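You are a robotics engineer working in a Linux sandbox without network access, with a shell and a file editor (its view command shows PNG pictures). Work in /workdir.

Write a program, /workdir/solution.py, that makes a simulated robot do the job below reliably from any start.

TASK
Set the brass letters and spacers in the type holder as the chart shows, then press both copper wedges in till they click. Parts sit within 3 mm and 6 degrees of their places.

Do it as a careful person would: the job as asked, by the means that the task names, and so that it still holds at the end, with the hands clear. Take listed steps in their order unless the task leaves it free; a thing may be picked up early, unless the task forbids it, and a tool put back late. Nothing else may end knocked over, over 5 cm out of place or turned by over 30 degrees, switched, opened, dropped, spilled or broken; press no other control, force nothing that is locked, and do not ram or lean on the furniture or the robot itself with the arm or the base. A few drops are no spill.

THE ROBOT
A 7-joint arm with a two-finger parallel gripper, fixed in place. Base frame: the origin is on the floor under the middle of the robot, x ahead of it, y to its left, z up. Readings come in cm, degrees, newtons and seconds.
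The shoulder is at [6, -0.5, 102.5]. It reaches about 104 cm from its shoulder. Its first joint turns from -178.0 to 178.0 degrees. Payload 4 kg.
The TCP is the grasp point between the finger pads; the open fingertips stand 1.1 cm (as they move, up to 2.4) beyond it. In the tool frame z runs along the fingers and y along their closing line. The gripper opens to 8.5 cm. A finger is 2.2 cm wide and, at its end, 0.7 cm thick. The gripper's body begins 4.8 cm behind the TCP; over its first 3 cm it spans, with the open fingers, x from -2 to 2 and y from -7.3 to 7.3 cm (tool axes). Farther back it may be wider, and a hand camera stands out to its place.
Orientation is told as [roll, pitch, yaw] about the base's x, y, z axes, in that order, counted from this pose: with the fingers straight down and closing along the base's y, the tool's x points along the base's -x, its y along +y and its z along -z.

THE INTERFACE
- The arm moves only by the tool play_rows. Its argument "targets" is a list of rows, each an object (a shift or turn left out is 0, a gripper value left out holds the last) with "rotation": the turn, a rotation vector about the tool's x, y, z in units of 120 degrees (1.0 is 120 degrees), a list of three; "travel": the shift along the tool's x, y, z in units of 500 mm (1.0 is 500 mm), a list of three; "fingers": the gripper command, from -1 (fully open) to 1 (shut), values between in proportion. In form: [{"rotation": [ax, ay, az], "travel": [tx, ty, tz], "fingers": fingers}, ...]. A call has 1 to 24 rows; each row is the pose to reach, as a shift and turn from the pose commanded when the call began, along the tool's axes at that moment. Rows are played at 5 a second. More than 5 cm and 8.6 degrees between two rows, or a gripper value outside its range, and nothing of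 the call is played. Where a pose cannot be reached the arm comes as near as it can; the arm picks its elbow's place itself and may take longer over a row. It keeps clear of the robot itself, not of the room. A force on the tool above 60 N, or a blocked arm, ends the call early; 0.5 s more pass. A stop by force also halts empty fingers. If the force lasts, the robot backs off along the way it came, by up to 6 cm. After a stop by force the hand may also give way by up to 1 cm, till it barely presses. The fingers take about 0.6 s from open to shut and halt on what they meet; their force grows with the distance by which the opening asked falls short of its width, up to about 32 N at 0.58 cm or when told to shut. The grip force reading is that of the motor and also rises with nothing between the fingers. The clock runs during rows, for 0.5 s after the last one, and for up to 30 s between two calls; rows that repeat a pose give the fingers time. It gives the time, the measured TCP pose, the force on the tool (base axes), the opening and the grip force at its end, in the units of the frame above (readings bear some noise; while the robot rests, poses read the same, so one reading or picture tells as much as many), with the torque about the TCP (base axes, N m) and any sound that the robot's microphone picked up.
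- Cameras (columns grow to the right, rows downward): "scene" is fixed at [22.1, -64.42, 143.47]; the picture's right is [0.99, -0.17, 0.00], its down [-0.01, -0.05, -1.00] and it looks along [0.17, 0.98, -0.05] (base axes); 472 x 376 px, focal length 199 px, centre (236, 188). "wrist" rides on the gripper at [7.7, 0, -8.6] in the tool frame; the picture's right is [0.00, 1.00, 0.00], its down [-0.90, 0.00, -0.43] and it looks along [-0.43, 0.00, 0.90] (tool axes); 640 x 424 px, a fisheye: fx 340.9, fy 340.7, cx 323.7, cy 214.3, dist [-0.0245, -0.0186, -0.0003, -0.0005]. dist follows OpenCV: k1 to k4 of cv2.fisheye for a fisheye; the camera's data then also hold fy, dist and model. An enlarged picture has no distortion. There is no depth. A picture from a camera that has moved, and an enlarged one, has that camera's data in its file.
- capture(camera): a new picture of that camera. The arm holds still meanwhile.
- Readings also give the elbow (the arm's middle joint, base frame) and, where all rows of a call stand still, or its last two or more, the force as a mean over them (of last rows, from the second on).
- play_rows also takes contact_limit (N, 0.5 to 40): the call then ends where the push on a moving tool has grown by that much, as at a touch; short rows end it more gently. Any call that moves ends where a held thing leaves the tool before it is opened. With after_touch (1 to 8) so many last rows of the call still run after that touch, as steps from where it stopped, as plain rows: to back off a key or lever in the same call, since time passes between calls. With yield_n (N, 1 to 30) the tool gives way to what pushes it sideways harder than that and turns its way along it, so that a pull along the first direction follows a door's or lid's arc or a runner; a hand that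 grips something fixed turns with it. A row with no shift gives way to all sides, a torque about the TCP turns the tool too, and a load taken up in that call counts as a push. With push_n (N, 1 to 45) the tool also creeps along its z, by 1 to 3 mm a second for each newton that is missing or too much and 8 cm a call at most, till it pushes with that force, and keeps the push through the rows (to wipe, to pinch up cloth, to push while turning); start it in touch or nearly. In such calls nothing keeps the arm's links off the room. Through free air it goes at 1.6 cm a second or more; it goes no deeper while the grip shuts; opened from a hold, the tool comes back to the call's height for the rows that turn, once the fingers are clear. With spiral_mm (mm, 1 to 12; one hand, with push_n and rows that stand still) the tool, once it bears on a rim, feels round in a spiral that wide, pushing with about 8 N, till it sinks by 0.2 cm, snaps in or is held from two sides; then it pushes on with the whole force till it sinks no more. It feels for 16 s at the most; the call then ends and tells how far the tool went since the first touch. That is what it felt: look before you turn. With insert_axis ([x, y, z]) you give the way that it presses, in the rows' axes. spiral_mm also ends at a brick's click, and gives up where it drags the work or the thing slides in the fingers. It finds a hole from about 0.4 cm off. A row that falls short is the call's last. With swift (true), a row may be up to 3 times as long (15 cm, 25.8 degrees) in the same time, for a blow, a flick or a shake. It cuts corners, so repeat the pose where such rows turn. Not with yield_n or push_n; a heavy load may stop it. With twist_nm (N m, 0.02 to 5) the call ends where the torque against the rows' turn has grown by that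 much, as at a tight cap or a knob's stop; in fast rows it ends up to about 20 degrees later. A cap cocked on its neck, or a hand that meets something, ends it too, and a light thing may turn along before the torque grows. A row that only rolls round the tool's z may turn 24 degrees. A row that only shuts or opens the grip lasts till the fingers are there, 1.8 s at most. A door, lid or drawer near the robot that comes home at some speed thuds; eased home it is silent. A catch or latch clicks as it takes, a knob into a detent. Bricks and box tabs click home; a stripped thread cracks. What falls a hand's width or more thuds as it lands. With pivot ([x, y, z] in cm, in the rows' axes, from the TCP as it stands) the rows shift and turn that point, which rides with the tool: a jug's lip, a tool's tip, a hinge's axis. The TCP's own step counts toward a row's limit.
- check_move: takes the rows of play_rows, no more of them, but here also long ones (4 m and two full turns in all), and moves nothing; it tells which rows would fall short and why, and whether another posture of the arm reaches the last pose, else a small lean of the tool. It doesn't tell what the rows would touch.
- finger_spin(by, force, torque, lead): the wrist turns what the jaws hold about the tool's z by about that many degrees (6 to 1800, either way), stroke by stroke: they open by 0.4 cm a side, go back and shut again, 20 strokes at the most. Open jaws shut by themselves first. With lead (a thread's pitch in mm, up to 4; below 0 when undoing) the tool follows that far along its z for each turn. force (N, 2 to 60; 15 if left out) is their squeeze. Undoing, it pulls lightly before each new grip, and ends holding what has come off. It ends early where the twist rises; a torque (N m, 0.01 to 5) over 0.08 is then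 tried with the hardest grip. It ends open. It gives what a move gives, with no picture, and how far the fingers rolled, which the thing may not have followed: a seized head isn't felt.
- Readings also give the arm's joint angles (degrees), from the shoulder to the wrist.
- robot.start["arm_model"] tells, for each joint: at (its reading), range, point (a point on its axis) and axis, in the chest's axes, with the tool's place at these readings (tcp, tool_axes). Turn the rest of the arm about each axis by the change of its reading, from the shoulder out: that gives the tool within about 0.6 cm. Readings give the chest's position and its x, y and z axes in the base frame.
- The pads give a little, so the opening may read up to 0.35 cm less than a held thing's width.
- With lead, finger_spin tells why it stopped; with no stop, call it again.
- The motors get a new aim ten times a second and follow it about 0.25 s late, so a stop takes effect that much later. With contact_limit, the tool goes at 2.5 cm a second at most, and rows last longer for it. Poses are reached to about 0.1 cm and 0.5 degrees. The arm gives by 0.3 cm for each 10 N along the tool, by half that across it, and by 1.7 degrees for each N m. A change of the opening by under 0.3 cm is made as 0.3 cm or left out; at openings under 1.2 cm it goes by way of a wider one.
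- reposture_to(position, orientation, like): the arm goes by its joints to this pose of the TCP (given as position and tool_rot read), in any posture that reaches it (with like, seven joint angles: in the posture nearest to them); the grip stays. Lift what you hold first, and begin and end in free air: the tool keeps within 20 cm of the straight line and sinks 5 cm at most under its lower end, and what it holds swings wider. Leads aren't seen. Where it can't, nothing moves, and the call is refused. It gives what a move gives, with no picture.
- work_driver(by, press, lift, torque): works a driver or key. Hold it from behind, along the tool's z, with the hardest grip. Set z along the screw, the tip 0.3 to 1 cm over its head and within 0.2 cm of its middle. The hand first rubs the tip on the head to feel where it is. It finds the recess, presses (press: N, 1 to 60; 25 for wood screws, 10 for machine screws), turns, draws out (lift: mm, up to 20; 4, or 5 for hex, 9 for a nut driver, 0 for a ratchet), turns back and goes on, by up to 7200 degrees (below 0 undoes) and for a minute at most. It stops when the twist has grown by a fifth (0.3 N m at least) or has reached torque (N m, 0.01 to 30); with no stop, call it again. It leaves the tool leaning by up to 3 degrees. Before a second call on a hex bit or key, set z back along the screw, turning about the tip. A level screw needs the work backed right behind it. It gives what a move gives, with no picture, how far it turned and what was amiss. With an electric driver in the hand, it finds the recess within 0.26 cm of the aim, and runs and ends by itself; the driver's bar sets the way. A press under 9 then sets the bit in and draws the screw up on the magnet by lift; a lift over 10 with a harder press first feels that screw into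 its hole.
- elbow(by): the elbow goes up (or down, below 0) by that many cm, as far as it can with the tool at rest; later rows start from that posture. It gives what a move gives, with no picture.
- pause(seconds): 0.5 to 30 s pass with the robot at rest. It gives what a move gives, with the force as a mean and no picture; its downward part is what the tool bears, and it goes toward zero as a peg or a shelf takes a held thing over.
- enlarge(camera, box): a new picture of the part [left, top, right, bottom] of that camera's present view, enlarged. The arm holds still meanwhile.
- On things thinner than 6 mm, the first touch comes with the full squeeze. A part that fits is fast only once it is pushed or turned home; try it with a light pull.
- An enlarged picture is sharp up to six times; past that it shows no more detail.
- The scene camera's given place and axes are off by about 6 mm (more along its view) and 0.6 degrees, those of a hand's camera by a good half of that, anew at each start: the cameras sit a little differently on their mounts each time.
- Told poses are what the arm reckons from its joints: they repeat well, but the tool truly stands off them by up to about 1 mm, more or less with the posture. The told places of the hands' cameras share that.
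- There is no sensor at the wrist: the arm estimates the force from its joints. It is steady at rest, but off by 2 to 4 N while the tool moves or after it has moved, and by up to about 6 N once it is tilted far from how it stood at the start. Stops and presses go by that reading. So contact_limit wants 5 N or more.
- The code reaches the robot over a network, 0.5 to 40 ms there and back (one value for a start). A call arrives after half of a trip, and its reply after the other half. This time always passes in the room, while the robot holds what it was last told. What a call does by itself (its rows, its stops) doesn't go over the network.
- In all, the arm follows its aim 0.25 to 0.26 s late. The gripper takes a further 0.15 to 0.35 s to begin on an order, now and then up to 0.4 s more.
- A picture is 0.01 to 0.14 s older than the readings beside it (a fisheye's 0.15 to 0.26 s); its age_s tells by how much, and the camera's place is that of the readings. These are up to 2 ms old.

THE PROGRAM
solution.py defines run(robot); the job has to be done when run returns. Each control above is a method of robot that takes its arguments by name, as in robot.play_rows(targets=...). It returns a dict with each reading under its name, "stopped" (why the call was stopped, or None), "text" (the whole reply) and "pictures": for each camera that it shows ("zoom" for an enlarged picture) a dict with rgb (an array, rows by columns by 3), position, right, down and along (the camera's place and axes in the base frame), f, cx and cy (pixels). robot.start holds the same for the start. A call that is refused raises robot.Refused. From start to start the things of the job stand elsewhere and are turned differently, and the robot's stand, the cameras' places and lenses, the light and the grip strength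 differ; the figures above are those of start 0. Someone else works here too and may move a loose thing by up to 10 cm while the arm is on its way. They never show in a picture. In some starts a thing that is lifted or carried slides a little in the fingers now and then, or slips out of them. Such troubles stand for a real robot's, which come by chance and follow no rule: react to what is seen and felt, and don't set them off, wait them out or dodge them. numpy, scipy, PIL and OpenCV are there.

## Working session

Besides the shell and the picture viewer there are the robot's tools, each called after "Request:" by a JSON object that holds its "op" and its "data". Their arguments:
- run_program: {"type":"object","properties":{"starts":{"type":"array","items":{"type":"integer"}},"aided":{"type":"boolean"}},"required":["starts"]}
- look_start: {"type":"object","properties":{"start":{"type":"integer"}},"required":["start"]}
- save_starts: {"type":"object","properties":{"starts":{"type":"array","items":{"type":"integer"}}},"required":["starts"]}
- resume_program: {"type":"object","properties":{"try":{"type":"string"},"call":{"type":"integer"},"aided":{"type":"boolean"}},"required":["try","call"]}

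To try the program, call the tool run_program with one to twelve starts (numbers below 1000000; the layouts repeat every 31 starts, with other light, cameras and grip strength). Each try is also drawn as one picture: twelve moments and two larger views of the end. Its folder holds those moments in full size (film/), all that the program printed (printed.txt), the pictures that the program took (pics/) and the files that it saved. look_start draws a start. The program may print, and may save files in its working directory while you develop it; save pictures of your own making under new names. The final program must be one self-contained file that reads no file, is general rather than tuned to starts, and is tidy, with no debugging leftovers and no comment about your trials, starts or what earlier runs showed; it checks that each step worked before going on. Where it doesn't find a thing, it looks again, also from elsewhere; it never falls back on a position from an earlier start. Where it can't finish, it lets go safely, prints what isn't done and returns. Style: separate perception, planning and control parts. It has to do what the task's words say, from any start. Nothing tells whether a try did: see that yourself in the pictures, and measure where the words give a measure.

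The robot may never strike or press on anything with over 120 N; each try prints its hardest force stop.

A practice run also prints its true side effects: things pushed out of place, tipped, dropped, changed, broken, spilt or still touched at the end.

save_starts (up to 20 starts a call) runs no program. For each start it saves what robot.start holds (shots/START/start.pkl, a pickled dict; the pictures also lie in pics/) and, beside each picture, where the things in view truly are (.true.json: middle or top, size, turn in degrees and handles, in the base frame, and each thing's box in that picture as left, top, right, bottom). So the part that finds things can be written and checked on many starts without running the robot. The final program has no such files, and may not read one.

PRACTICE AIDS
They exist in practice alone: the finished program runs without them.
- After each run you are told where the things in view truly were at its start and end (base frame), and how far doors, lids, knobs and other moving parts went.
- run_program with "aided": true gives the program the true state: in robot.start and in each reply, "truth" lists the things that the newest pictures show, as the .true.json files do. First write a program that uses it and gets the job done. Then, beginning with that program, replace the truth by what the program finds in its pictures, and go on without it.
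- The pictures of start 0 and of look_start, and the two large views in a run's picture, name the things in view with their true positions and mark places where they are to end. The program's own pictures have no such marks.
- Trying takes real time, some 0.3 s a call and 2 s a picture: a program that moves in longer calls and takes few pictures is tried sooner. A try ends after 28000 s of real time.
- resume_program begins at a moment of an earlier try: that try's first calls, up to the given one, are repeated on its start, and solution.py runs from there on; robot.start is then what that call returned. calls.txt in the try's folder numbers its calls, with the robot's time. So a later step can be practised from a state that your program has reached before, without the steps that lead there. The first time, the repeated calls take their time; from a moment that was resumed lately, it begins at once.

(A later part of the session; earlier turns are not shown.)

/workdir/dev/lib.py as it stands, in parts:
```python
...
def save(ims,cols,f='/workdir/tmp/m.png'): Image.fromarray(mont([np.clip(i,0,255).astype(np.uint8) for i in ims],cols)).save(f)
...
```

View /workdir/runs/027_start337/film.png

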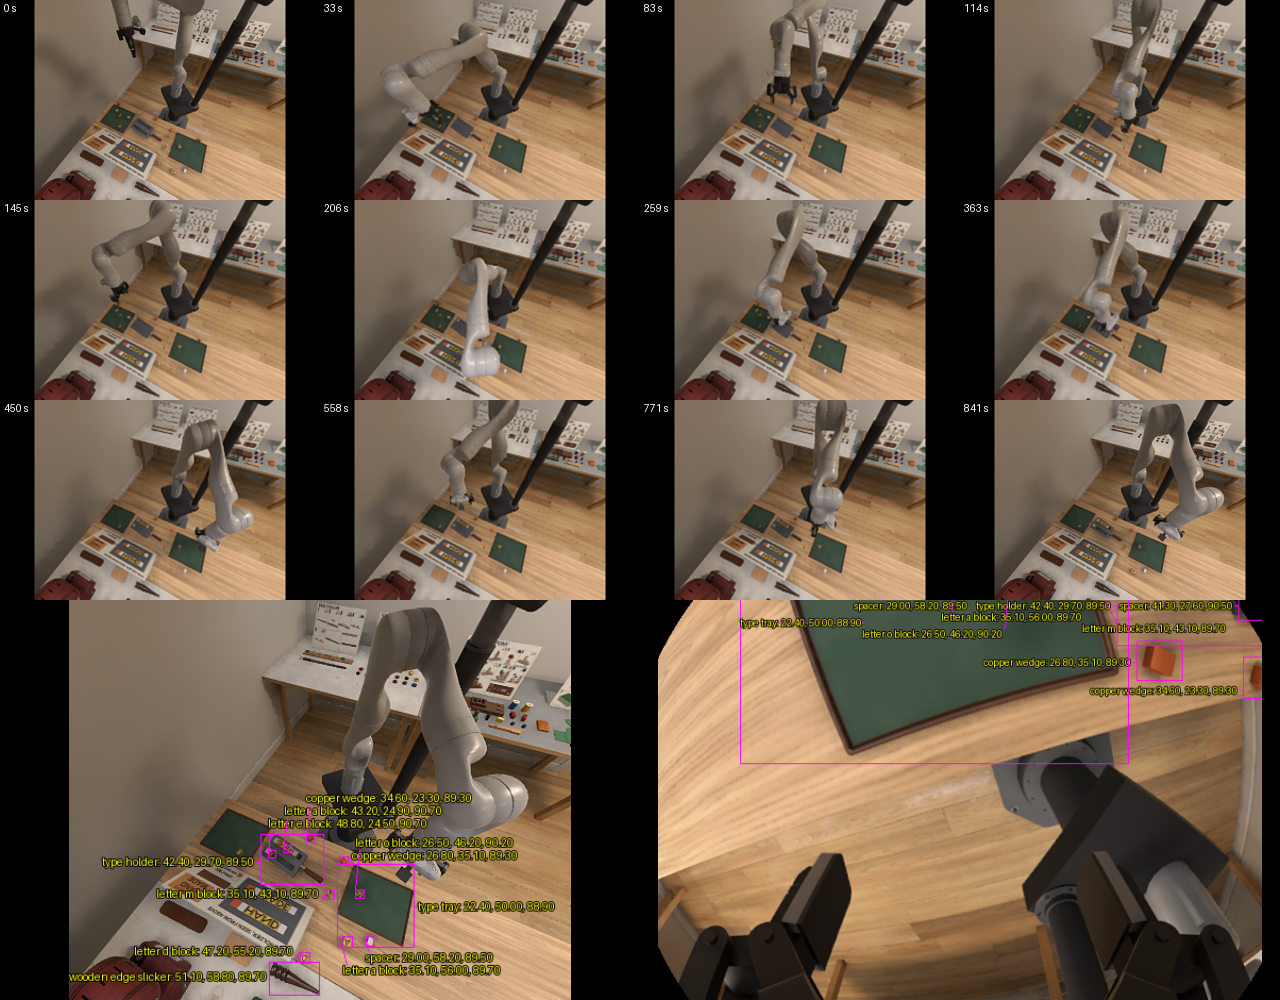

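```bash
cd /workdir && ls runs/027_start337 runs/027_start337/pics | grep -v json | tr '\n' ' '; tail -n 60 runs/027_start337/calls.txt | cut -c1-200
```

```text
runs/027_start337: calls.txt film film.png pics printed.txt solution.py  runs/027_start337/pics: 000_scene.png 000_wrist.png 003_wrist.png 005_zoom.png 008_zoom.png 013_zoom.png 016_zoom.png 018_zoom.png 021_zoom.png 023_zoom.png 026_zoom.png 035_wrist.png 036_zoom.png 039_wrist.png 041_wrist.png 043_wrist.png 049_wrist.png 051_wrist.png 053_wrist.png 056_wrist.png 057_zoom.png 059_wrist.png 060_zoom.png 062_wrist.png 063_zoom.png 066_wrist.png 067_zoom.png 069_wrist.png 070_zoom.png 072_zoom.png 076_zoom.png 080_wrist.png 081_zoom.png 083_zoom.png 086_wrist.png 087_zoom.png 089_wrist.png 090_zoom.png 092_wrist.png 093_zoom.png 095_wrist.png 097_zoom.png 099_wrist.png 100_zoom.png 102_wrist.png 105_wrist.png 107_wrist.png 108_zoom.png 111_wrist.png 112_zoom.png 114_wrist.png 115_zoom.png 117_wrist.png 118_zoom.png 121_wrist.png 122_zoom.png 124_zoom.png 132_zoom.png 133_zoom.png 150_zoom.png 154_zoom.png 156_wrist.png 158_zoom.png 172_wrist.png 173_zoom.png 175_zoom.png 181_zoom.png 182_zoom.png 191_zoom.png 193_zoom.png 200_zoom.png 201_zoom.png 214_zoom.png 216_zoom.png 222_zoom.png 223_zoom.png 236_zoom.png 238_wrist.png 240_wrist.png 243_zoom.png 249_zoom.png 250_zoom.png 266_zoom.png 268_zoom.png 276_zoom.png 277_zoom.png 293_zoom.png 295_zoom.png 300_zoom.png 301_zoom.png 315_zoom.png 318_zoom.png 324_zoom.png 325_zoom.png 338_zoom.png 340_wrist.png 343_wrist.png 344_zoom.png 348_wrist.png 350_wrist.png 352_wrist.png 354_wrist.png 355_zoom.png 357_wrist.png 359_wrist.png 361_wrist.png 364_wrist.png 367_wrist.png 368_zoom.png 372_wrist.png 374_wrist.png 376_wrist.png 379_wrist.png 381_wrist.png 383_wrist.png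 385_wrist.png 387_wrist.png 389_wrist.png 391_wrist.png 393_wrist.png 395_wrist.png 398_wrist.png 400_wrist.png 402_wrist.png 404_wrist.png 407_wrist.png 409_wrist.png 411_wrist.png 416_wrist.png 418_wrist.png 420_wrist.png 422_wrist.png 424_wrist.png 426_wrist.png 427_zoom.png 429_wrist.png 430_zoom.png 432_wrist.png 433_zoom.png 435_wrist.png 437_wrist.png 440_wrist.png 442_wrist.png 444_wrist.png 445_zoom.png 447_wrist.png 449_wrist.png 452_wrist.png 454_wrist.png 458_wrist.png 459_zoom.png 461_wrist.png 463_wrist.png 465_wrist.png 467_wrist.png 469_wrist.png 471_wrist.png 474_wrist.png 476_wrist.png 477_zoom.png 480_wrist.png 482_wrist.png 484_wrist.png 486_wrist.png 488_wrist.png 490_wrist.png 492_wrist.png 494_wrist.png 496_wrist.png 498_wrist.png 499_zoom.png 501_wrist.png 502_zoom.png 504_wrist.png 505_zoom.png 507_wrist.png 508_zoom.png 511_wrist.png 512_zoom.png 514_zoom.png 517_zoom.png 519_wrist.png 520_zoom.png 522_zoom.png 524_wrist.png 525_zoom.png 527_wrist.png 529_wrist.png 532_wrist.png 536_wrist.png 539_wrist.png 541_wrist.png 543_wrist.png 545_wrist.png 438 744.1 s play_rows
439 744.1 s capture
440 746.3 s play_rows
441 746.3 s capture
442 748.5 s play_rows
443 748.5 s capture
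444 750.6 s play_rows
445 750.7 s capture
446 752.8 s play_rows
447 752.9 s capture
448 755.0 s play_rows
449 755.0 s capture
450 759.1 s play_rows
451 759.1 s capture
452 759.2 s enlarge
453 761.3 s play_rows
454 761.4 s capture
455 761.4 s enlarge
456 763.6 s play_rows
457 763.6 s capture
458 763.7 s enlarge
459 767.1 s play_rows
460 767.1 s capture
461 767.2 s enlarge
462 770.6 s play_rows
463 770.6 s capture
464 770.7 s enlarge
465 773.7 s play_rows
466 773.7 s enlarge
467 779.1 s play_rows
468 780.7 s play_rows
469 780.7 s enlarge
470 786.0 s play_rows
471 786.0 s capture
472 786.1 s enlarge
473 789.6 s play_rows
474 789.6 s enlarge
475 792.5 s play_rows
476 792.5 s capture
477 792.6 s enlarge
478 795.2 s play_rows
479 795.2 s capture
480 799.7 s play_rows
481 799.7 s capture
482 805.5 s play_rows
483 807.0 s play_rows
484 807.0 s capture
485 812.5 s play_rows
486 816.9 s play_rows
487 816.9 s capture
488 822.4 s play_rows
489 825.9 s play_rows
490 826.0 s capture
491 830.4 s play_rows
492 830.4 s capture
493 835.7 s play_rows
494 835.7 s capture
495 840.1 s play_rows
496 840.2 s capture
497 841.4 s play_rows
```

```bash
cd /workdir && sed -n 1,400p src/e_job.py
```

```text
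# ======================================================================================
# The job
# ======================================================================================


def lookout(reach, azimuth, tilt=45):
    """A high pose near the robot from which the wrist camera looks out in one direction."""
    return tool_pose(reach.shoulder + turn(UP, azimuth) @ (42, 0, 13.5), azimuth - 180, tilt)


def find_workplace(robot, arm, camera, reach):
    """Looks round for the chart and the holder. Gives the bench as known so far and its colours."""
    for azimuth in (50, 35, 65, 10, 90, -20, 120, -50, -80):
        tool = lookout(reach, azimuth)
        try:
            arm.reposture(tool, reach.joints(tool)[0])
        except robot.Refused:
            continue
        view = camera.wide()
        palette = Palette(view)
        chart = find_chart(view, palette)
        holder = chart and find_holder(view, palette, chart(EY * CHART_SHEET[1])[2] + HOLDER_HEIGHT, 2.0)
        if holder:
            return Bench(holder, chart), palette
    raise Setback("the holder and its chart were not found")


class Scout:
    """Moves the camera about and keeps the knowledge of the bench up to date."""
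    NEAR, FAR = 20.0, 38.0
    CALIBRATION_VIEWS = ((0, 0, (40, 28)), (130, 0, (0,)), (65, 0, (0,)), (0, 12, (0, 14, 28)), (0, -12, (0, 14, 28)),
                         (-65, 0, (0,)), (-130, 0, (0,)))

    def __init__(self, pilot, camera, palette):
        self.pilot, self.camera, self.palette = pilot, camera, palette
        self.arm, self.bench, self.reach = pilot.arm, pilot.planner.bench, pilot.planner.reach

    def yaws(self, place, first=0):
        """Yaws for looking at a place, beginning so far from the arm's easiest one."""
        return [self.reach.facing(place) + first + offset for offset in (0, 25, -25, 50, -50, 80, -80)]

    def free_view(self):
        if not self.arm.load:
            self.pilot.clear()
            self.arm.opening = FULL_OPENING

    def calibrate(self):
        """Finds the camera's mount error from views all round the holder. Gives them and the holder's pose in them."""
        bench, shots = self.bench, []
        self.free_view()
        self.camera.error = np.zeros(6)
        facing = self.reach.facing(bench.holder.p)
        for offset, aside, tilts in self.CALIBRATION_VIEWS:
            target = bench.holder.p + turn(UP, facing) @ (-0.4 * abs(aside), aside, 0)
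            yaws = [facing + offset + extra for extra in (0, 15, -15)]
            if any(self.pilot.look_at(target, distance, yaws, tilts) for distance in (23, 27, 32)):
                shots.append((self.camera.close_up(bench.holder.p, 11), self.arm.tool))
        result = calibrate_mount(shots, self.camera.error, bench.holder, False)
        if result is None:
            raise Setback("the camera could not be calibrated on the holder")
        self.camera.error, bench.holder = result
        TRACE("cal", self.camera.error[:3], np.degrees(self.camera.error[3:]), self.bench.holder.p, round(self.bench.holder.yaw, 1))
        return shots, bench.holder

    def refine_calibration(self, shots, holder):
        """Fits the mount error again, now that the holder's height is known. holder is its pose in the shots."""
        holder = holder.shifted(UP * (self.bench.holder.p[2] - holder.p[2]))
        if result := calibrate_mount(shots, self.camera.error, holder, True):
            self.camera.error = result[0]
        TRACE("cal", self.camera.error[:3], np.degrees(self.camera.error[3:]), self.bench.holder.p, round(self.bench.holder.yaw, 1))

    def locate_holder(self):
        """Looks for the holder afresh."""
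        self.free_view()
        for first in (0, 40, -40):
            last = self.bench.holder.p
            if self.pilot.look_at(last, self.FAR, self.yaws(last, first), (30, 38, 20)):
                if holder := find_holder(self.camera.wide(), self.palette, last[2], 0.01):
                    self.bench.holder = Pose.level((*holder.p[:2], last[2]), holder.yaw)
                    return
        raise Setback("the holder was not found")

    def refit_holder(self, view, hidden_by):
        """Corrects the holder's pose from a close view. Tells whether it is still about where it was."""
        holder, quality = track_holder(view, self.bench.holder, hidden_by)
        TRACE("holder", round(quality, 2), self.bench.holder.local(holder.p), round(holder.yaw - self.bench.holder.yaw, 1))
        if quality > 0.6:
            self.bench.holder = holder
        return quality > 0.6

    def read_chart(self):
        """The rows that the chart asks for."""
        bench = self.bench
        self.free_view()
        for distance, first in ((36, 0), (31, 20), (31, -20), (42, 0), (27, 0)):
            yaws = [bench.chart.yaw - 90 + first + offset for offset in (0, 12, -12)]
            if not self.pilot.look_at(bench.chart.p, distance, yaws, (50, 44, 38, 30)):
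                continue
            chart = find_chart(self.camera.wide(), self.palette) or bench.chart
            view = self.camera.close_up(chart.p, 15)
            chart, quality = fit_chart(view, fit_chart(view, chart)[0])
            if quality > 0.5 and (rows := read_chart(view, chart, self.palette)):
                bench.chart = chart
                return rows
        raise Setback("the chart could not be read")

    def spots_in(self, view, place, half):
        bench = self.bench
        hidden_by = [bench.chart_box(), holder_boxes(bench.holder)[1].grown(0.4),
                     *(box.grown(0.5) for box in bench.known_boxes())]
        frame = Pose.level((*place[:2], bench.floor), bench.chart.yaw)
        return find_spots(view, self.palette, frame, half, hidden_by, bench.holder)

    def survey(self, shift=(0, 0)):
        """Looks over the whole work area for trays and parts."""
        bench, views = self.bench, []
        self.free_view()
        for across in (30, 15, 0, -15, -30, -45):
            target = bench.frame((across + shift[0], shift[1] - 14, 0))
            if self.pilot.look_at(target, self.FAR, self.yaws(target)[:3], (38, 30, 45, 22)):
                views.append(self.camera.wide())
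                bench.add_spots(self.spots_in(views[-1], target, (24, 22)))
        if views:
            middle = Pose.level(bench.frame((*WORK_AREA.mean(axis=0), 0)), bench.chart.yaw)
            half = np.ptp(WORK_AREA, axis=0) / 2
            bench.trays = find_trays(views, self.palette, middle, half, bench.floor) or bench.trays

    def look_around(self, place, first=0):
        """Looks for parts that have come to lie near a place."""
        self.free_view()
        target = np.array([*place[:2], self.bench.floor])
        if self.pilot.look_at(target, 30, self.yaws(target, first), (30, 38, 15, 45)):
            self.bench.add_spots(self.spots_in(self.camera.wide(), target, (17, 17)))

    def sight(self, view, spot):
        """Tells whether a spot shows in a view, and notes its place and the coloured spots near it."""
        seen = self.spots_in(view, spot.place, (10, 10))
        same = min(seen, key=lambda other: level_distance(other.place, spot.place), default=None)
        there = same is not None and level_distance(same.place, spot.place) < 2.4
        if there:
            spot.place, spot.metal = same.place, same.metal
        self.bench.add_spots([other for other in seen if other.strength > 0.35 and other.metal != "steel"])
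        return there

    def examine(self, spot):
        """Finds out from near by what a spot is and how it rests, or that it is gone. Tells whether it is a part."""
        bench, aside = self.bench, (0, 30, -30)[spot.looks % 3]
        self.free_view()
        spot.part, spot.pending, spot.looks = None, False, spot.looks + 1
        crowded = any(box.distance(spot.place) < 2.5 for box in bench.fixtures() + bench.known_boxes(spot))
        sightings, earlier, misses = [], [], 0
        for first in (55, -55, 0, 130)[:4 if crowded else 3]:
            if not self.pilot.look_at(spot.place, self.NEAR, self.yaws(spot.place, first + aside), (0, 48, 12, 38)):
                continue
            if self.sight(wide := self.camera.wide(), spot):
                sightings.append((self.camera.close_up(spot.place, 3.3), spot.place))
                if self.identify(spot, sightings, earlier, crowded):
                    around = self.spots_in(wide, spot.place, (10, 10))
                    bench.add_spots([other for other in around if other.strength > 0.35])
                    return True
            elif (misses := misses + 1) > (crowded or spot.metal == "steel"):
                TRACE("gone", spot.metal, bench.frame.local(spot.place), round(spot.strength, 2))
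                bench.spots.remove(spot)
                break
        return False

    def fit_flat(self, view, spot, places):
        """(part, quality) for a spot's part resting flat at each of some (place, floor), the best first."""
        fits = [(*identify_part(view, self.palette, place, spot.metal, floor, self.bench.screens(spot)), floor)
                for place, floor in places]
        return sorted(((part, quality) for part, quality, floor in fits
                       if part and floor in self.bench.floors(part.pose.p, 0.4)
                       and self.bench.has_room_for(spot, part)),
                      key=lambda entry: -entry[1])

    def fit_tumbled(self, sightings, spot, guesses):
        """(part, quality, leaning) for a spot's part from several sides, however it rests."""
        views, places = zip(*sightings)
        kinds = sorted(KINDS_OF[spot.metal], key=lambda kind: kind.width)
        part, quality = find_tumbled_block(views, self.palette, meeting_point(views, places), kinds[1::3] or kinds,
                                           guesses, self.bench.screens(spot))
        if part is None or part.bottom < self.bench.floor - 0.3 or not self.bench.has_room_for(spot, part):
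            return None, 0.0, False
        TRACE("  tumbled", part.kind.name, part.pose.p, part.pose.R[2], round(quality, 2))
        floors = [floor for floor in self.bench.floors(part.pose.p, 0.4) if abs(part.bottom - floor) < 0.25]
        if np.abs(part.pose.R[2]).max() > np.cos(np.radians(5)):
            for flat, _ in self.fit_flat(views[-1], spot, [(part.pose.p, floor) for floor in floors]):
                if level_distance(flat.pose.p, part.pose.p) < 0.3:
                    return flat, quality, False
        return part, quality, True

    def identify(self, spot, sightings, earlier, crowded):
        """Fits a part to a spot. A poor fit has to agree with an earlier one; what may lean takes two sightings."""
        bench, view = self.bench, sightings[-1][0]
        sight = (view.camera.p - spot.place) / (view.camera.p[2] - spot.place[2])
        floors = bench.floors(spot.place, 1.2)
        fits = self.fit_flat(view, spot, [(spot.place + sight * (floor - bench.floor), floor) for floor in floors])
        (part, quality), leaning = fits[0] if fits else (None, 0.0), False
        least = 0.62 if part and any(level_distance(part.pose.p, place) < 0.3 for place in earlier) else 0.76
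        earlier += [part.pose.p] if part else []
        if crowded and (quality < 0.76 or bench.beside_holder(spot.place) < 1.2):
            if len(sightings) < 2:
                TRACE("exam1", spot.metal, round(spot.strength, 2), bench.frame.local(spot.place), round(quality, 2))
                return False
            part, quality, leaning = self.fit_tumbled(sightings[-3:], spot, [part for part, _ in fits])
            least = 0.68 - 0.05 * (len(sightings) - 1)
        TRACE("exam", spot.metal, round(spot.strength, 2), bench.frame.local(spot.place), part and (part.kind.name, part.pose.p, round(part.pose.R[2, 2], 1), round(level_heading(part.pose))), round(quality, 2), leaning)
        if quality < least:
            return False
        spot.part, spot.leaning, spot.doubtful = part, leaning, quality < 0.7
        spot.place = np.array([*part.pose.p[:2], spot.place[2]])
        bench.borne.append(spot.place)
        if not leaning and not (part.upright and part.kind.strokes and glyph_score(view, part) > 0.6):
            self.tell_head_from_foot(spot, view)
        return True

    def tell_head_from_foot(self, spot, view):
        part, hidden_by = spot.part, self.bench.screens(spot)
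        evidence = head_evidence(view, self.palette, part, hidden_by)
        along = heading(part.pose.R[:, 2 if part.lying else 0])
        facing = self.reach.facing(part.pose.p)
        TRACE("  head", round(evidence, 2))
        yaws = sorted(along + np.array([0, 90, 180, 270]),
                      key=lambda yaw: abs(wrap(yaw - facing)) + 90 * (abs(wrap(yaw - along, 180)) > 1))
        for yaw in yaws[:3]:
            if abs(evidence) > (0.2 if part.lying else 0.1):
                break
            if self.pilot.look_at(part.pose.p, self.NEAR - 2, [yaw], (-12, 0, 60, 50)):
                evidence += head_evidence(self.camera.close_up(part.pose.p, 2.5), self.palette, part, hidden_by)
                TRACE("  head", round(evidence, 2))
        spot.part = part if evidence > 0 else part.reversed()

    def waiting(self, near=None, within=np.inf):
        return [spot for spot in self.bench.spots
                if spot.pending and (near is None or level_distance(spot.place, near) < within)]

    def examine_new(self, least, near=None, within=np.inf):
        """Examines all spots of some promise that have not been looked at, the nearest first."""
        for _ in range(25):
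            if promising := [spot for spot in self.waiting(near, within) if spot.promise > least]:
                self.examine(min(promising, key=lambda spot: level_distance(spot.place, self.arm.tool.p)))

    def find_one_more(self, metal, near=None, within=np.inf):
        """Examines spots, the likeliest to be of a metal first, till one proves to be a part. Tells whether one did."""
        spots = sorted(self.waiting(near, within), key=lambda spot: (spot.metal != metal, -spot.strength))
        return any(self.examine(spot) for spot in spots)

    def look_across_holder(self, attempt):
        """A close view across the channels, with the holder's pose corrected; None if there is none."""
        bench = self.bench
        facing = self.reach.facing(bench.holder.p)
        across = min((bench.holder.yaw + 90, bench.holder.yaw - 90), key=lambda yaw: abs(wrap(yaw - facing)))
        lean, tilts = ((0, (0, 50)), (12, (0, 50)), (-12, (50, -8, 0)), (0, (-8, 50)))[attempt]
        if not self.pilot.look_at(bench.holder.p, self.NEAR, [across + lean], tilts):
            return None
        view = self.camera.close_up(bench.holder.p, 8.2)
        if self.refit_holder(view, bench.known_boxes()):
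            return view
        self.locate_holder()
        return None

    def read_row(self, view, row, found):
        """Adds to found where the parts of a row sit: those that were set, and the next ones if they are there."""
        bench, end = self.bench, -CHANNEL_HALF[0]
        for slot in row:
            near = found.get(slot, bench.seated.get(slot, end + slot.kind.width / 2 + 0.3))
            if slot not in found:
                hidden_by = [box.grown(-0.1) for box in bench.seated_boxes(slot)]
                if (x := find_seated(view, self.palette, bench.holder, slot, near, 0.65, hidden_by)) is not None:
                    found[slot] = near = x
                elif slot not in bench.seated:
                    return
            end = near + slot.kind.width / 2

    def check_holder(self):
        """Looks which parts sit in their channels. All else on the holder counts as loose."""
        bench, found, views = self.bench, {}, []
        self.free_view()
        for attempt in range(4):
            if view := self.look_across_holder(attempt):
                views.append(view)
                for row in bench.rows:
                    self.read_row(view, row, found)
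                TRACE("seat", " | ".join(SEAT)); SEAT.clear()
                if all(slot in found for slot in bench.seated):
                    break
        if not views:
            raise Setback("the holder could not be looked at")
        lost = bench.reseat(found)
        around = self.spots_in(views[-1], bench.holder.p, (9, 7))
        bench.add_spots([spot for spot in around if bench.beside_holder(spot.place) < 1.5])
        if lost:
            raise Setback("a part doesn't sit in its channel")

    def find_dropped(self, place, metal):
        """Looks for a part that fell near a place, from more sides till one is found. It may have struck others."""
        before = len(self.bench.known_boxes())
        for first in (0, 60, -60):
            self.look_around(place, first)
            if first == 0 and self.bench.beside_holder(place) < 8:
                self.check_holder()
            while len(self.bench.known_boxes()) <= before and self.find_one_more(metal, place, 14):
                pass
            if len(self.bench.known_boxes()) > before:
                return
            if first == 0:
                self.bench.forget_near(place, 9)


class Handler:
    """What the hand does with the parts. Each step checks its outcome and raises a Setback if that is amiss."""
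    RELEASE = 3.0

    def __init__(self, scout):
        self.scout, self.pilot, self.arm, self.camera = scout, scout.pilot, scout.arm, scout.camera
        self.planner, self.bench = scout.pilot.planner, scout.bench

    def fingertips_at(self, point):
        """Brings the shut fingers over a point in the holder's frame. Gives the tool's pose with their tips there."""
        def pose(yaw):
            return tool_pose(self.bench.holder(point) + UP * tip_length(0), self.bench.holder.yaw + yaw)

        yaw = min((0, 180), key=lambda yaw: abs(self.planner.reach.joints(pose(yaw))[0][6]))
        self.pilot.clear()
        self.arm.opening = 0.0
        self.come_over_holder(lambda: self.planner.hover(pose(yaw), 0.0), point)
        self.arm.settle(self.planner.hover(pose(yaw), 0.0), 0.08)
        return pose(yaw)

    def come_over_holder(self, goal, point):
        """Goes over the holder and measures it from there. goal gives the tool's pose for the holder as known."""
        arm, opening = self.arm, self.arm.opening
        for _ in range(3):
            arm.opening = opening
            self.pilot.go(goal())
            held = [Part(arm.load.kind, arm.tool @ arm.load.pose).box.grown(0.2)] if arm.load else []
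            view = self.camera.close_up(self.bench.holder((point[0], point[1] / 2, 0)), 7.5)
            if self.scout.refit_holder(view, held + self.bench.known_boxes()):
                return
            self.scout.locate_holder()
        raise Setback("the holder was not made out from above")

    def feel_holder_height(self):
        """Corrects the holder's height by a light touch between its channels. Tells whether it was felt."""
        tool = self.fingertips_at((0, 0, 0))
        self.arm.feel(tool.shifted(UP * 0.6), 0.4)
        self.arm.feel(tool.shifted(UP * -0.6), 0.1, 6)
        self.arm.push(8)
        offset = self.arm.tool.p[2] - tool.p[2]
        TRACE("touch", round(offset, 2))
        self.pilot.clear()
        if abs(offset) < 0.4:
            self.bench.holder = self.bench.holder.shifted(UP * offset)
        return abs(offset) < 0.4

    def pick(self, spot, move, trusting):
        """Takes a part up after a last look at it. When trusting, it doesn't matter if that look is unclear."""
        arm = self.arm
        self.pilot.clear()
        arm.opening = move.opening
        self.pilot.go(self.planner.hover(move.tool, move.opening))
        view = self.camera.close_up(spot.part.pose.p, 2.8)
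        part = track_part(view, self.scout.palette, spot.part, self.bench.screens(spot))
        if part is None and trusting:
            part = spot.part
        if part is None or level_distance(part.pose.p, spot.part.pose.p) > 0.5:
            spot.forget()
            raise Setback("a part is no longer where it was")
        tool = part.pose @ spot.part.pose.inverse() @ move.tool
        arm.settle(self.planner.hover(tool, move.opening), 0.12)
        if arm.feel(tool, 0.4) > 0.35:
            spot.forget()
            raise Setback("the fingers met something on the way down to a part")
        arm.settle(tool, 0.06)
        if not arm.grip(move.load, 0.7 if spot.leaning else 0.3):
            TRACE("width", arm.width)
            arm.open_to(move.opening)
            spot.forget()
            raise Setback("the fingers didn't close on the part")
        self.bench.spots.remove(spot)
        if not arm.follow(self.planner.lift_off(arm.tool, arm.gap, arm.load), 1.3):
            raise Setback("the arm was stopped while it lifted a part")

    def drag(self, spot, drag):
        """Pulls a part over the bench, pressing lightly on it with the shut fingertips."""
        arm, hover = self.arm, self.planner.hover(drag.tool, 0.0)
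        self.pilot.clear()
        arm.opening = 0.0
        self.pilot.go(hover)
        arm.settle(hover, 0.08)
        spot.forget()
        spot.drags += 1
        if not 0.15 < arm.feel(drag.tool.shifted(UP * -0.6), 0.15, 5) < 1.2:
            raise Setback("the fingertips didn't meet the part")
        TRACE("drag", drag.way, arm.tool.p - drag.tool.p)
        arm.follow([arm.tool.shifted(drag.way)], 0.25, push_n=6)
        TRACE("dragged", arm.tool.p - drag.tool.p)
        spot.place = spot.place + drag.way * 0.6
```

```bash
cd /workdir && sed -n 400,705p src/e_job.py
```

```text
        spot.place = spot.place + drag.way * 0.6
        self.pilot.clear()

    def look_at_load(self):
        """Corrects how the part sits in the fingers. Tells whether it was made out."""
        arm = self.arm
        expected = Part(arm.load.kind, arm.tool @ arm.load.pose)
        view = self.camera.close_up(expected.pose.p, 2.8)
        view.screens = view.screens[:2]
        part = fit_held(view, arm.tool, expected)
        if part:
            arm.load = Part(part.kind, arm.tool.inverse() @ part.pose)
        return part is not None

    def put_down(self, goal):
        """Leaves the held part at a goal on the bench. Gives its new spot."""
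        arm = self.arm
        tool = goal.pose @ arm.load.pose.inverse()
        self.pilot.go(self.planner.hover(tool, arm.gap, arm.load))
        if arm.feel(tool.shifted(UP * 0.9), 0.35) > 0.5:
            raise Setback("something is in the way where a part was to be put down")
        arm.feel(tool.shifted(UP * -0.8), 0.08, 6)
        TRACE("down", round(arm.tool.p[2] - tool.p[2], 2))
        return self.let_go()

    def let_go(self):
        arm = self.arm
        spot = Spot.over(Part(arm.load.kind, arm.tool @ arm.load.pose), self.bench.floor)
        arm.open_to(round(arm.gap + 1.1, 1))
        self.pilot.clear()
        self.bench.spots.append(spot)
        return spot

    def put_aside(self):
        """Gets rid of the held part at a free place, as upright as it can be put."""
        arm, planner = self.arm, self.planner
        self.pilot.clear()
        self.look_at_load()
        for place in planner.free_places(arm.tool.p):
            if goal := planner.disposal(arm.load, tool_angles(arm.tool)[1], [place], self.bench.obstacles()):
                try:
                    return self.put_down(goal)
                except Dropped:
                    raise
                except Setback:
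                    self.pilot.clear()
                    self.pilot.restore_posture()
        arm.feel(Pose(np.array([*arm.tool.p[:2], self.bench.floor]), arm.tool.R), 0.2)
        return self.let_go()

    def over_slot(self, slot, x, lift, aside=0.0, twist=0.0):
        """The tool's pose that holds the load so far over its seat."""
        pose = slot.part_at(self.bench.holder, x, lift).pose @ Pose.level((0, aside, 0), twist)
        return pose @ self.arm.load.pose.inverse()

    def line_up(self, slot, x):
        """Brings the held part over its channel, and measures the holder and the grip from there."""
        arm, planned = self.arm, self.arm.load
        self.come_over_holder(lambda: self.over_slot(slot, x, self.planner.ENTRY_LIFT), (x, slot.y))
        self.look_at_load()
        slid = planned.pose.local(arm.load.pose.p)
        tipped = angle_between(planned.pose.R[:, 2], arm.load.pose.R[:, 2])
        if tipped > 10 or not (-0.55 < slid[2] < 0.45 and abs(slid[0]) < 0.5):
            raise Setback("a part has slid too far in the fingers")

    def set_in(self, slot):
        """Lets the held part down into its channel and slides it against the row."""
        arm, x = self.arm, self.planner.entry(slot)
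        self.line_up(slot, x)
        arm.settle(self.over_slot(slot, x, self.planner.ENTRY_LIFT), 0.06)
        tries = [(0, 0, 0), (0, 0.1, 0), (0, -0.1, 0), (0, 0, 1.5), (0, 0, -1.5), (0, 0.2, 0), (0, -0.2, 0)]
        if slot.kind is WEDGE:
            tries[1:1] = [(0.15, 0, 0), (-0.15, 0, 0)]
        for ahead, aside, twist in tries:
            ready = self.over_slot(slot, x + ahead, CHANNEL_DEPTH + 0.35, aside, twist)
            if arm.feel(ready, 0.25) > 0.4:
                raise Setback("something is in the way over the channel")
            arm.settle(ready)
            left = arm.feel(self.over_slot(slot, x + ahead, 0.06, aside, twist), 0.1)
            TRACE("in", slot.kind.name, ahead, aside, twist, "left", round(left, 2))
            if left < 0.55:
                break
            arm.rise(0.4)
        else:
            raise Setback("a part doesn't go into its channel")
        if slot.kind is not WEDGE:
            if left > 0.15:
                arm.rise(0.15)
            along = self.bench.holder.R[:, 0]
            arm.feel(arm.tool.shifted(along * (slot.x - 0.15 - x)), 0.1)
        self.bench.seated[slot] = float(self.bench.holder.local(arm.tool(arm.load.pose.p))[0])
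        arm.open_to(self.RELEASE)
        self.pilot.clear()

    def close_up_row(self, slot):
        """Pushes a row together with the shut fingertips, by the slot's part, which is its last one."""
        face = slot.kind.width / 2 + PAD_HALF_WIDTH
        start = self.bench.seated[slot] + face + 0.35
        tool = self.fingertips_at((start, slot.y, 0.25))
        along = self.bench.holder.R[:, 0]
        if self.arm.feel(tool, 0.3) < 0.35:
            self.arm.feel(tool.shifted(along * (slot.x + face - 0.15 - start)), 0.1)
            self.arm.follow([self.arm.tool.shifted(along * 0.4)])
            self.bench.seated[slot] = slot.x
        self.pilot.clear()

    def press(self, slot):
        """Presses a wedge down with the shut fingertips, harder and harder till it clicks. Tells whether it did."""
        arm, clicks = self.arm, self.arm.clicks
        tool = self.fingertips_at((self.bench.seated[slot] + 0.4, slot.y, WEDGE.height - CHANNEL_DEPTH))
        if arm.feel(tool.shifted(UP * -0.6), 0.1, 6) < 0.15:
            raise Setback("the fingertips didn't meet the wedge")
        for force in (14, 22, 30, 38, 45):
            if arm.clicks > clicks:
                break
            arm.push(force)
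            TRACE("press", force, arm.clicks, round(arm.tool.p[2] - tool.p[2], 2))
        self.pilot.clear()
        return arm.clicks > clicks


class Job:
    ROUNDS, SETBACKS = 16, 9
    GAP_ALLOWED = 0.18

    def __init__(self, robot):
        self.robot, self.arm, self.reach = robot, Arm(robot), Reach(robot.start)
        self.camera = WristCamera(robot, self.arm)
        self.rows, self.scout = [], None

    def prepare(self):
        """Finds the workplace, calibrates the camera there, reads the chart and takes stock of the parts."""
        self.bench, palette = find_workplace(self.robot, self.arm, self.camera, self.reach)
        self.planner = Planner(self.reach, self.bench)
        self.pilot = Pilot(self.arm, self.planner)
        self.scout = Scout(self.pilot, self.camera, palette)
        self.handler = Handler(self.scout)
        shots, holder = self.scout.calibrate()
        if self.handler.feel_holder_height():
            self.scout.refine_calibration(shots, holder)
        rows = self.scout.read_chart()
        TRACE("chart", [[slot.kind.name[0] for slot in row] for row in rows])
        self.scout.survey()
        TRACE("trays", [(self.bench.frame.local(tray.p), round(tray.yaw)) for tray in self.bench.trays])
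        TRACE("spots", " ".join("%s%.2f(%.0f,%.0f)" % (s.metal[0], s.strength, *self.bench.frame.local(s.place)[:2]) for s in self.bench.spots))
        self.scout.examine_new(0.35)
        self.rows = self.bench.rows = rows

    def candidates(self, kind, guessing):
        """Spots that hold a part of this kind, the handiest first. A letter that doesn't stand can only be guessed."""
        def fits(spot):
            if spot.part.kind.metal != kind.metal:
                return False
            return guessing if kind.strokes and (spot.leaning or not spot.part.upright) else spot.part.kind is kind

        return sorted((spot for spot in self.bench.spots if spot.part and fits(spot)),
                      key=lambda spot: (round(abs(spot.part.kind.width - kind.width), 1), spot.doubtful,
                                        not spot.part.upright, level_distance(spot.place, self.last_place)))

    def search(self, stage, near):
        """Looks for lost parts, farther afield with each stage."""
        if stage < 2:
            self.scout.look_around(near, 60 * stage)
        else:
            self.bench.spots[:] = [spot for spot in self.bench.spots if spot.part]
            self.bench.forget_near(near, 20 * (stage - 2))
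            self.scout.survey(((0, 0), (7, -7), (-7, 7))[(stage - 2) % 3])

    def known_move(self, slot):
        """A known part for a slot and the next move with it, or None. What lies loose on the holder goes first."""
        wanted = self.candidates(slot.kind, guessing=False) or self.candidates(slot.kind, guessing=True)
        for spot in self.bench.astray() + wanted:
            self.scout.examine_new(-1, spot.place, 5)
            if move := self.planner.next_move(spot, slot if spot in wanted else None):
                return spot, move
            TRACE("no move", spot.part.kind.name, spot.part.pose.p)
        return None

    def choose(self, slot):
        """A part for a slot and the next move with it, after searching as long as it takes."""
        for stage in range(6):
            if stage:
                self.search(stage - 1, self.last_place)
            self.scout.examine_new(0.35)
            while not (chosen := self.known_move(slot)) and self.scout.find_one_more(slot.kind.metal):
                pass
            if chosen:
                return chosen
        return None, None

    def recover(self, setback):
        """After a setback: raises the hand, gets rid of what it holds, and notes where a part may have got to."""
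        TRACE("SETBACK", setback)
        self.last_place = self.arm.tool.p
        try:
            self.pilot.clear()
            self.pilot.restore_posture()
            if isinstance(setback, Dropped):
                self.scout.find_dropped(self.last_place, setback.metal)
            elif self.arm.load:
                self.handler.put_aside()
                self.scout.check_holder()
                for spot in self.bench.spots:
                    spot.pending |= not spot.part and self.bench.beside_holder(spot.place) < 1
        except (Setback, self.robot.Refused) as again:
            TRACE("SETBACK again", again)
            if isinstance(again, Dropped):
                self.recover(again)

    def advance(self, slot, setbacks):
        """Makes one move toward filling a slot. Tells whether there was one to make."""
        if self.arm.load:
            self.handler.put_aside()
        self.pilot.restore_posture()
        before = [other for other in self.bench.seated if other.y == slot.y]
        if slot.kind is WEDGE and self.bench.seated[before[-1]] > before[-1].x + self.GAP_ALLOWED:
            self.handler.close_up_row(before[-1])
            self.scout.check_holder()
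        spot, move = self.choose(slot)
        if move is None:
            return False
        self.last_place = spot.place
        if isinstance(move, Drag):
            self.handler.drag(spot, move)
            return True
        TRACE("move", slot.kind.name, spot.part.pose.p, "open", move.opening, np.round(tool_angles(move.tool)),
              move.goal and (move.goal.pose.p, np.round(tool_angles(move.tool_for(move.goal)))))
        self.handler.pick(spot, move, trusting=setbacks >= 2 and setbacks % 2 == 0)
        if move.goal:
            self.last_place = self.handler.put_down(move.goal).place
            if self.bench.beside_holder(spot.place) < 1:
                self.scout.check_holder()
        else:
            self.last_place = self.bench.holder.p
            self.handler.set_in(slot)
            self.scout.check_holder()
        return True

    def fill(self, slots):
        """Fills some slots in their order. Tells whether all of them are filled."""
        rounds, setbacks, self.last_place = {}, {}, self.bench.holder.p
        while slot := next((slot for slot in slots if slot not in self.bench.seated), None):
            rounds[slot] = rounds.get(slot, 0) + 1
            if rounds[slot] > self.ROUNDS or setbacks.get(slot, 0) >= self.SETBACKS:
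                return False
            try:
                if not self.advance(slot, setbacks.get(slot, 0)):
                    return False
            except (Setback, self.robot.Refused) as setback:
                setbacks[slot] = setbacks.get(slot, 0) + 1
                self.recover(setback)
        return True

    def lock(self, row):
        """Sets a row's wedge and presses it till it clicks."""
        for _ in range(3):
            clicks = self.arm.clicks
            if row[-1] in self.bench.clicked or not self.fill(row):
                return
            try:
                if self.arm.clicks > clicks or self.handler.press(row[-1]):
                    self.bench.clicked.add(row[-1])
                self.scout.check_holder()
            except (Setback, self.robot.Refused) as setback:
                self.recover(setback)

    def do(self):
        for attempt in range(3):
            try:
                self.prepare()
                break
            except (Setback, self.robot.Refused) as setback:
                print("Preparation failed:", setback)
                self.arm.rise(8)
        if self.rows and all([self.fill(row[:-1]) for row in self.rows]):
            for row in self.rows:
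                self.lock(row)

    def finish(self):
        """Lets go of anything held, clears the hand away and tells what is done."""
        try:
            if self.arm.load:
                self.handler.put_aside()
            if self.scout:
                self.scout.free_view()
                self.arm.rise(max(0.0, self.bench.floor + 14 - self.arm.tool.p[2]))
        except (Setback, self.robot.Refused) as setback:
            print("While clearing the hand away:", setback)
        undone = [] if self.rows else ["nothing is set"]
        for number, row in enumerate(self.rows, 1):
            for slot in row:
                if slot not in self.bench.seated:
                    undone.append(f"{slot.kind.name} of row {number} is not set")
                elif abs(self.bench.seated[slot] - slot.x) > 0.3:
                    undone.append(f"{slot.kind.name} of row {number} is off its place")
            if row[-1] not in self.bench.clicked:
                undone.append(f"the wedge of row {number} has not clicked")
        print("Not done: " + "; ".join(undone) if undone else "Both rows are set and both wedges have clicked.")


def run(robot):
    job = Job(robot)
    try:
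        job.do()
    finally:
        job.finish()
```

```bash
cd /workdir && python3 -c "
from PIL import Image, ImageDraw
import glob
N=['338_zoom','340_wrist','343_wrist','344_zoom','348_wrist','350_wrist','352_wrist','354_wrist','357_wrist','359_wrist','361_wrist','364_wrist']
W=Image.new('RGB',(1600,3*280))
for i,n in enumerate(N):
    im=Image.open('runs/027_start337/pics/%s.png'%n).convert('RGB'); im.thumbnail((400,280)); ImageDraw.Draw(im).text((4,4),n,fill='yellow'); W.paste(im,(i%4*400,i//4*280))
W.save('tmp/m337.png')
"; grep -n "WORK_AREA" src/*.py
```

```text
src/c_plan.py:8:WORK_AREA = np.array([(-62.0, -32.0), (44.0, 4.0)])
src/c_plan.py:48:        return bool(np.all((at > WORK_AREA[0]) & (at < WORK_AREA[1])))
src/c_plan.py:414:        places = self.bench.frame(grid(*(np.arange(low, high, 1.5) for low, high in WORK_AREA.T)))
src/e_job.py:126:            middle = Pose.level(bench.frame((*WORK_AREA.mean(axis=0), 0)), bench.chart.yaw)
src/e_job.py:127:            half = np.ptp(WORK_AREA, axis=0) / 2
```

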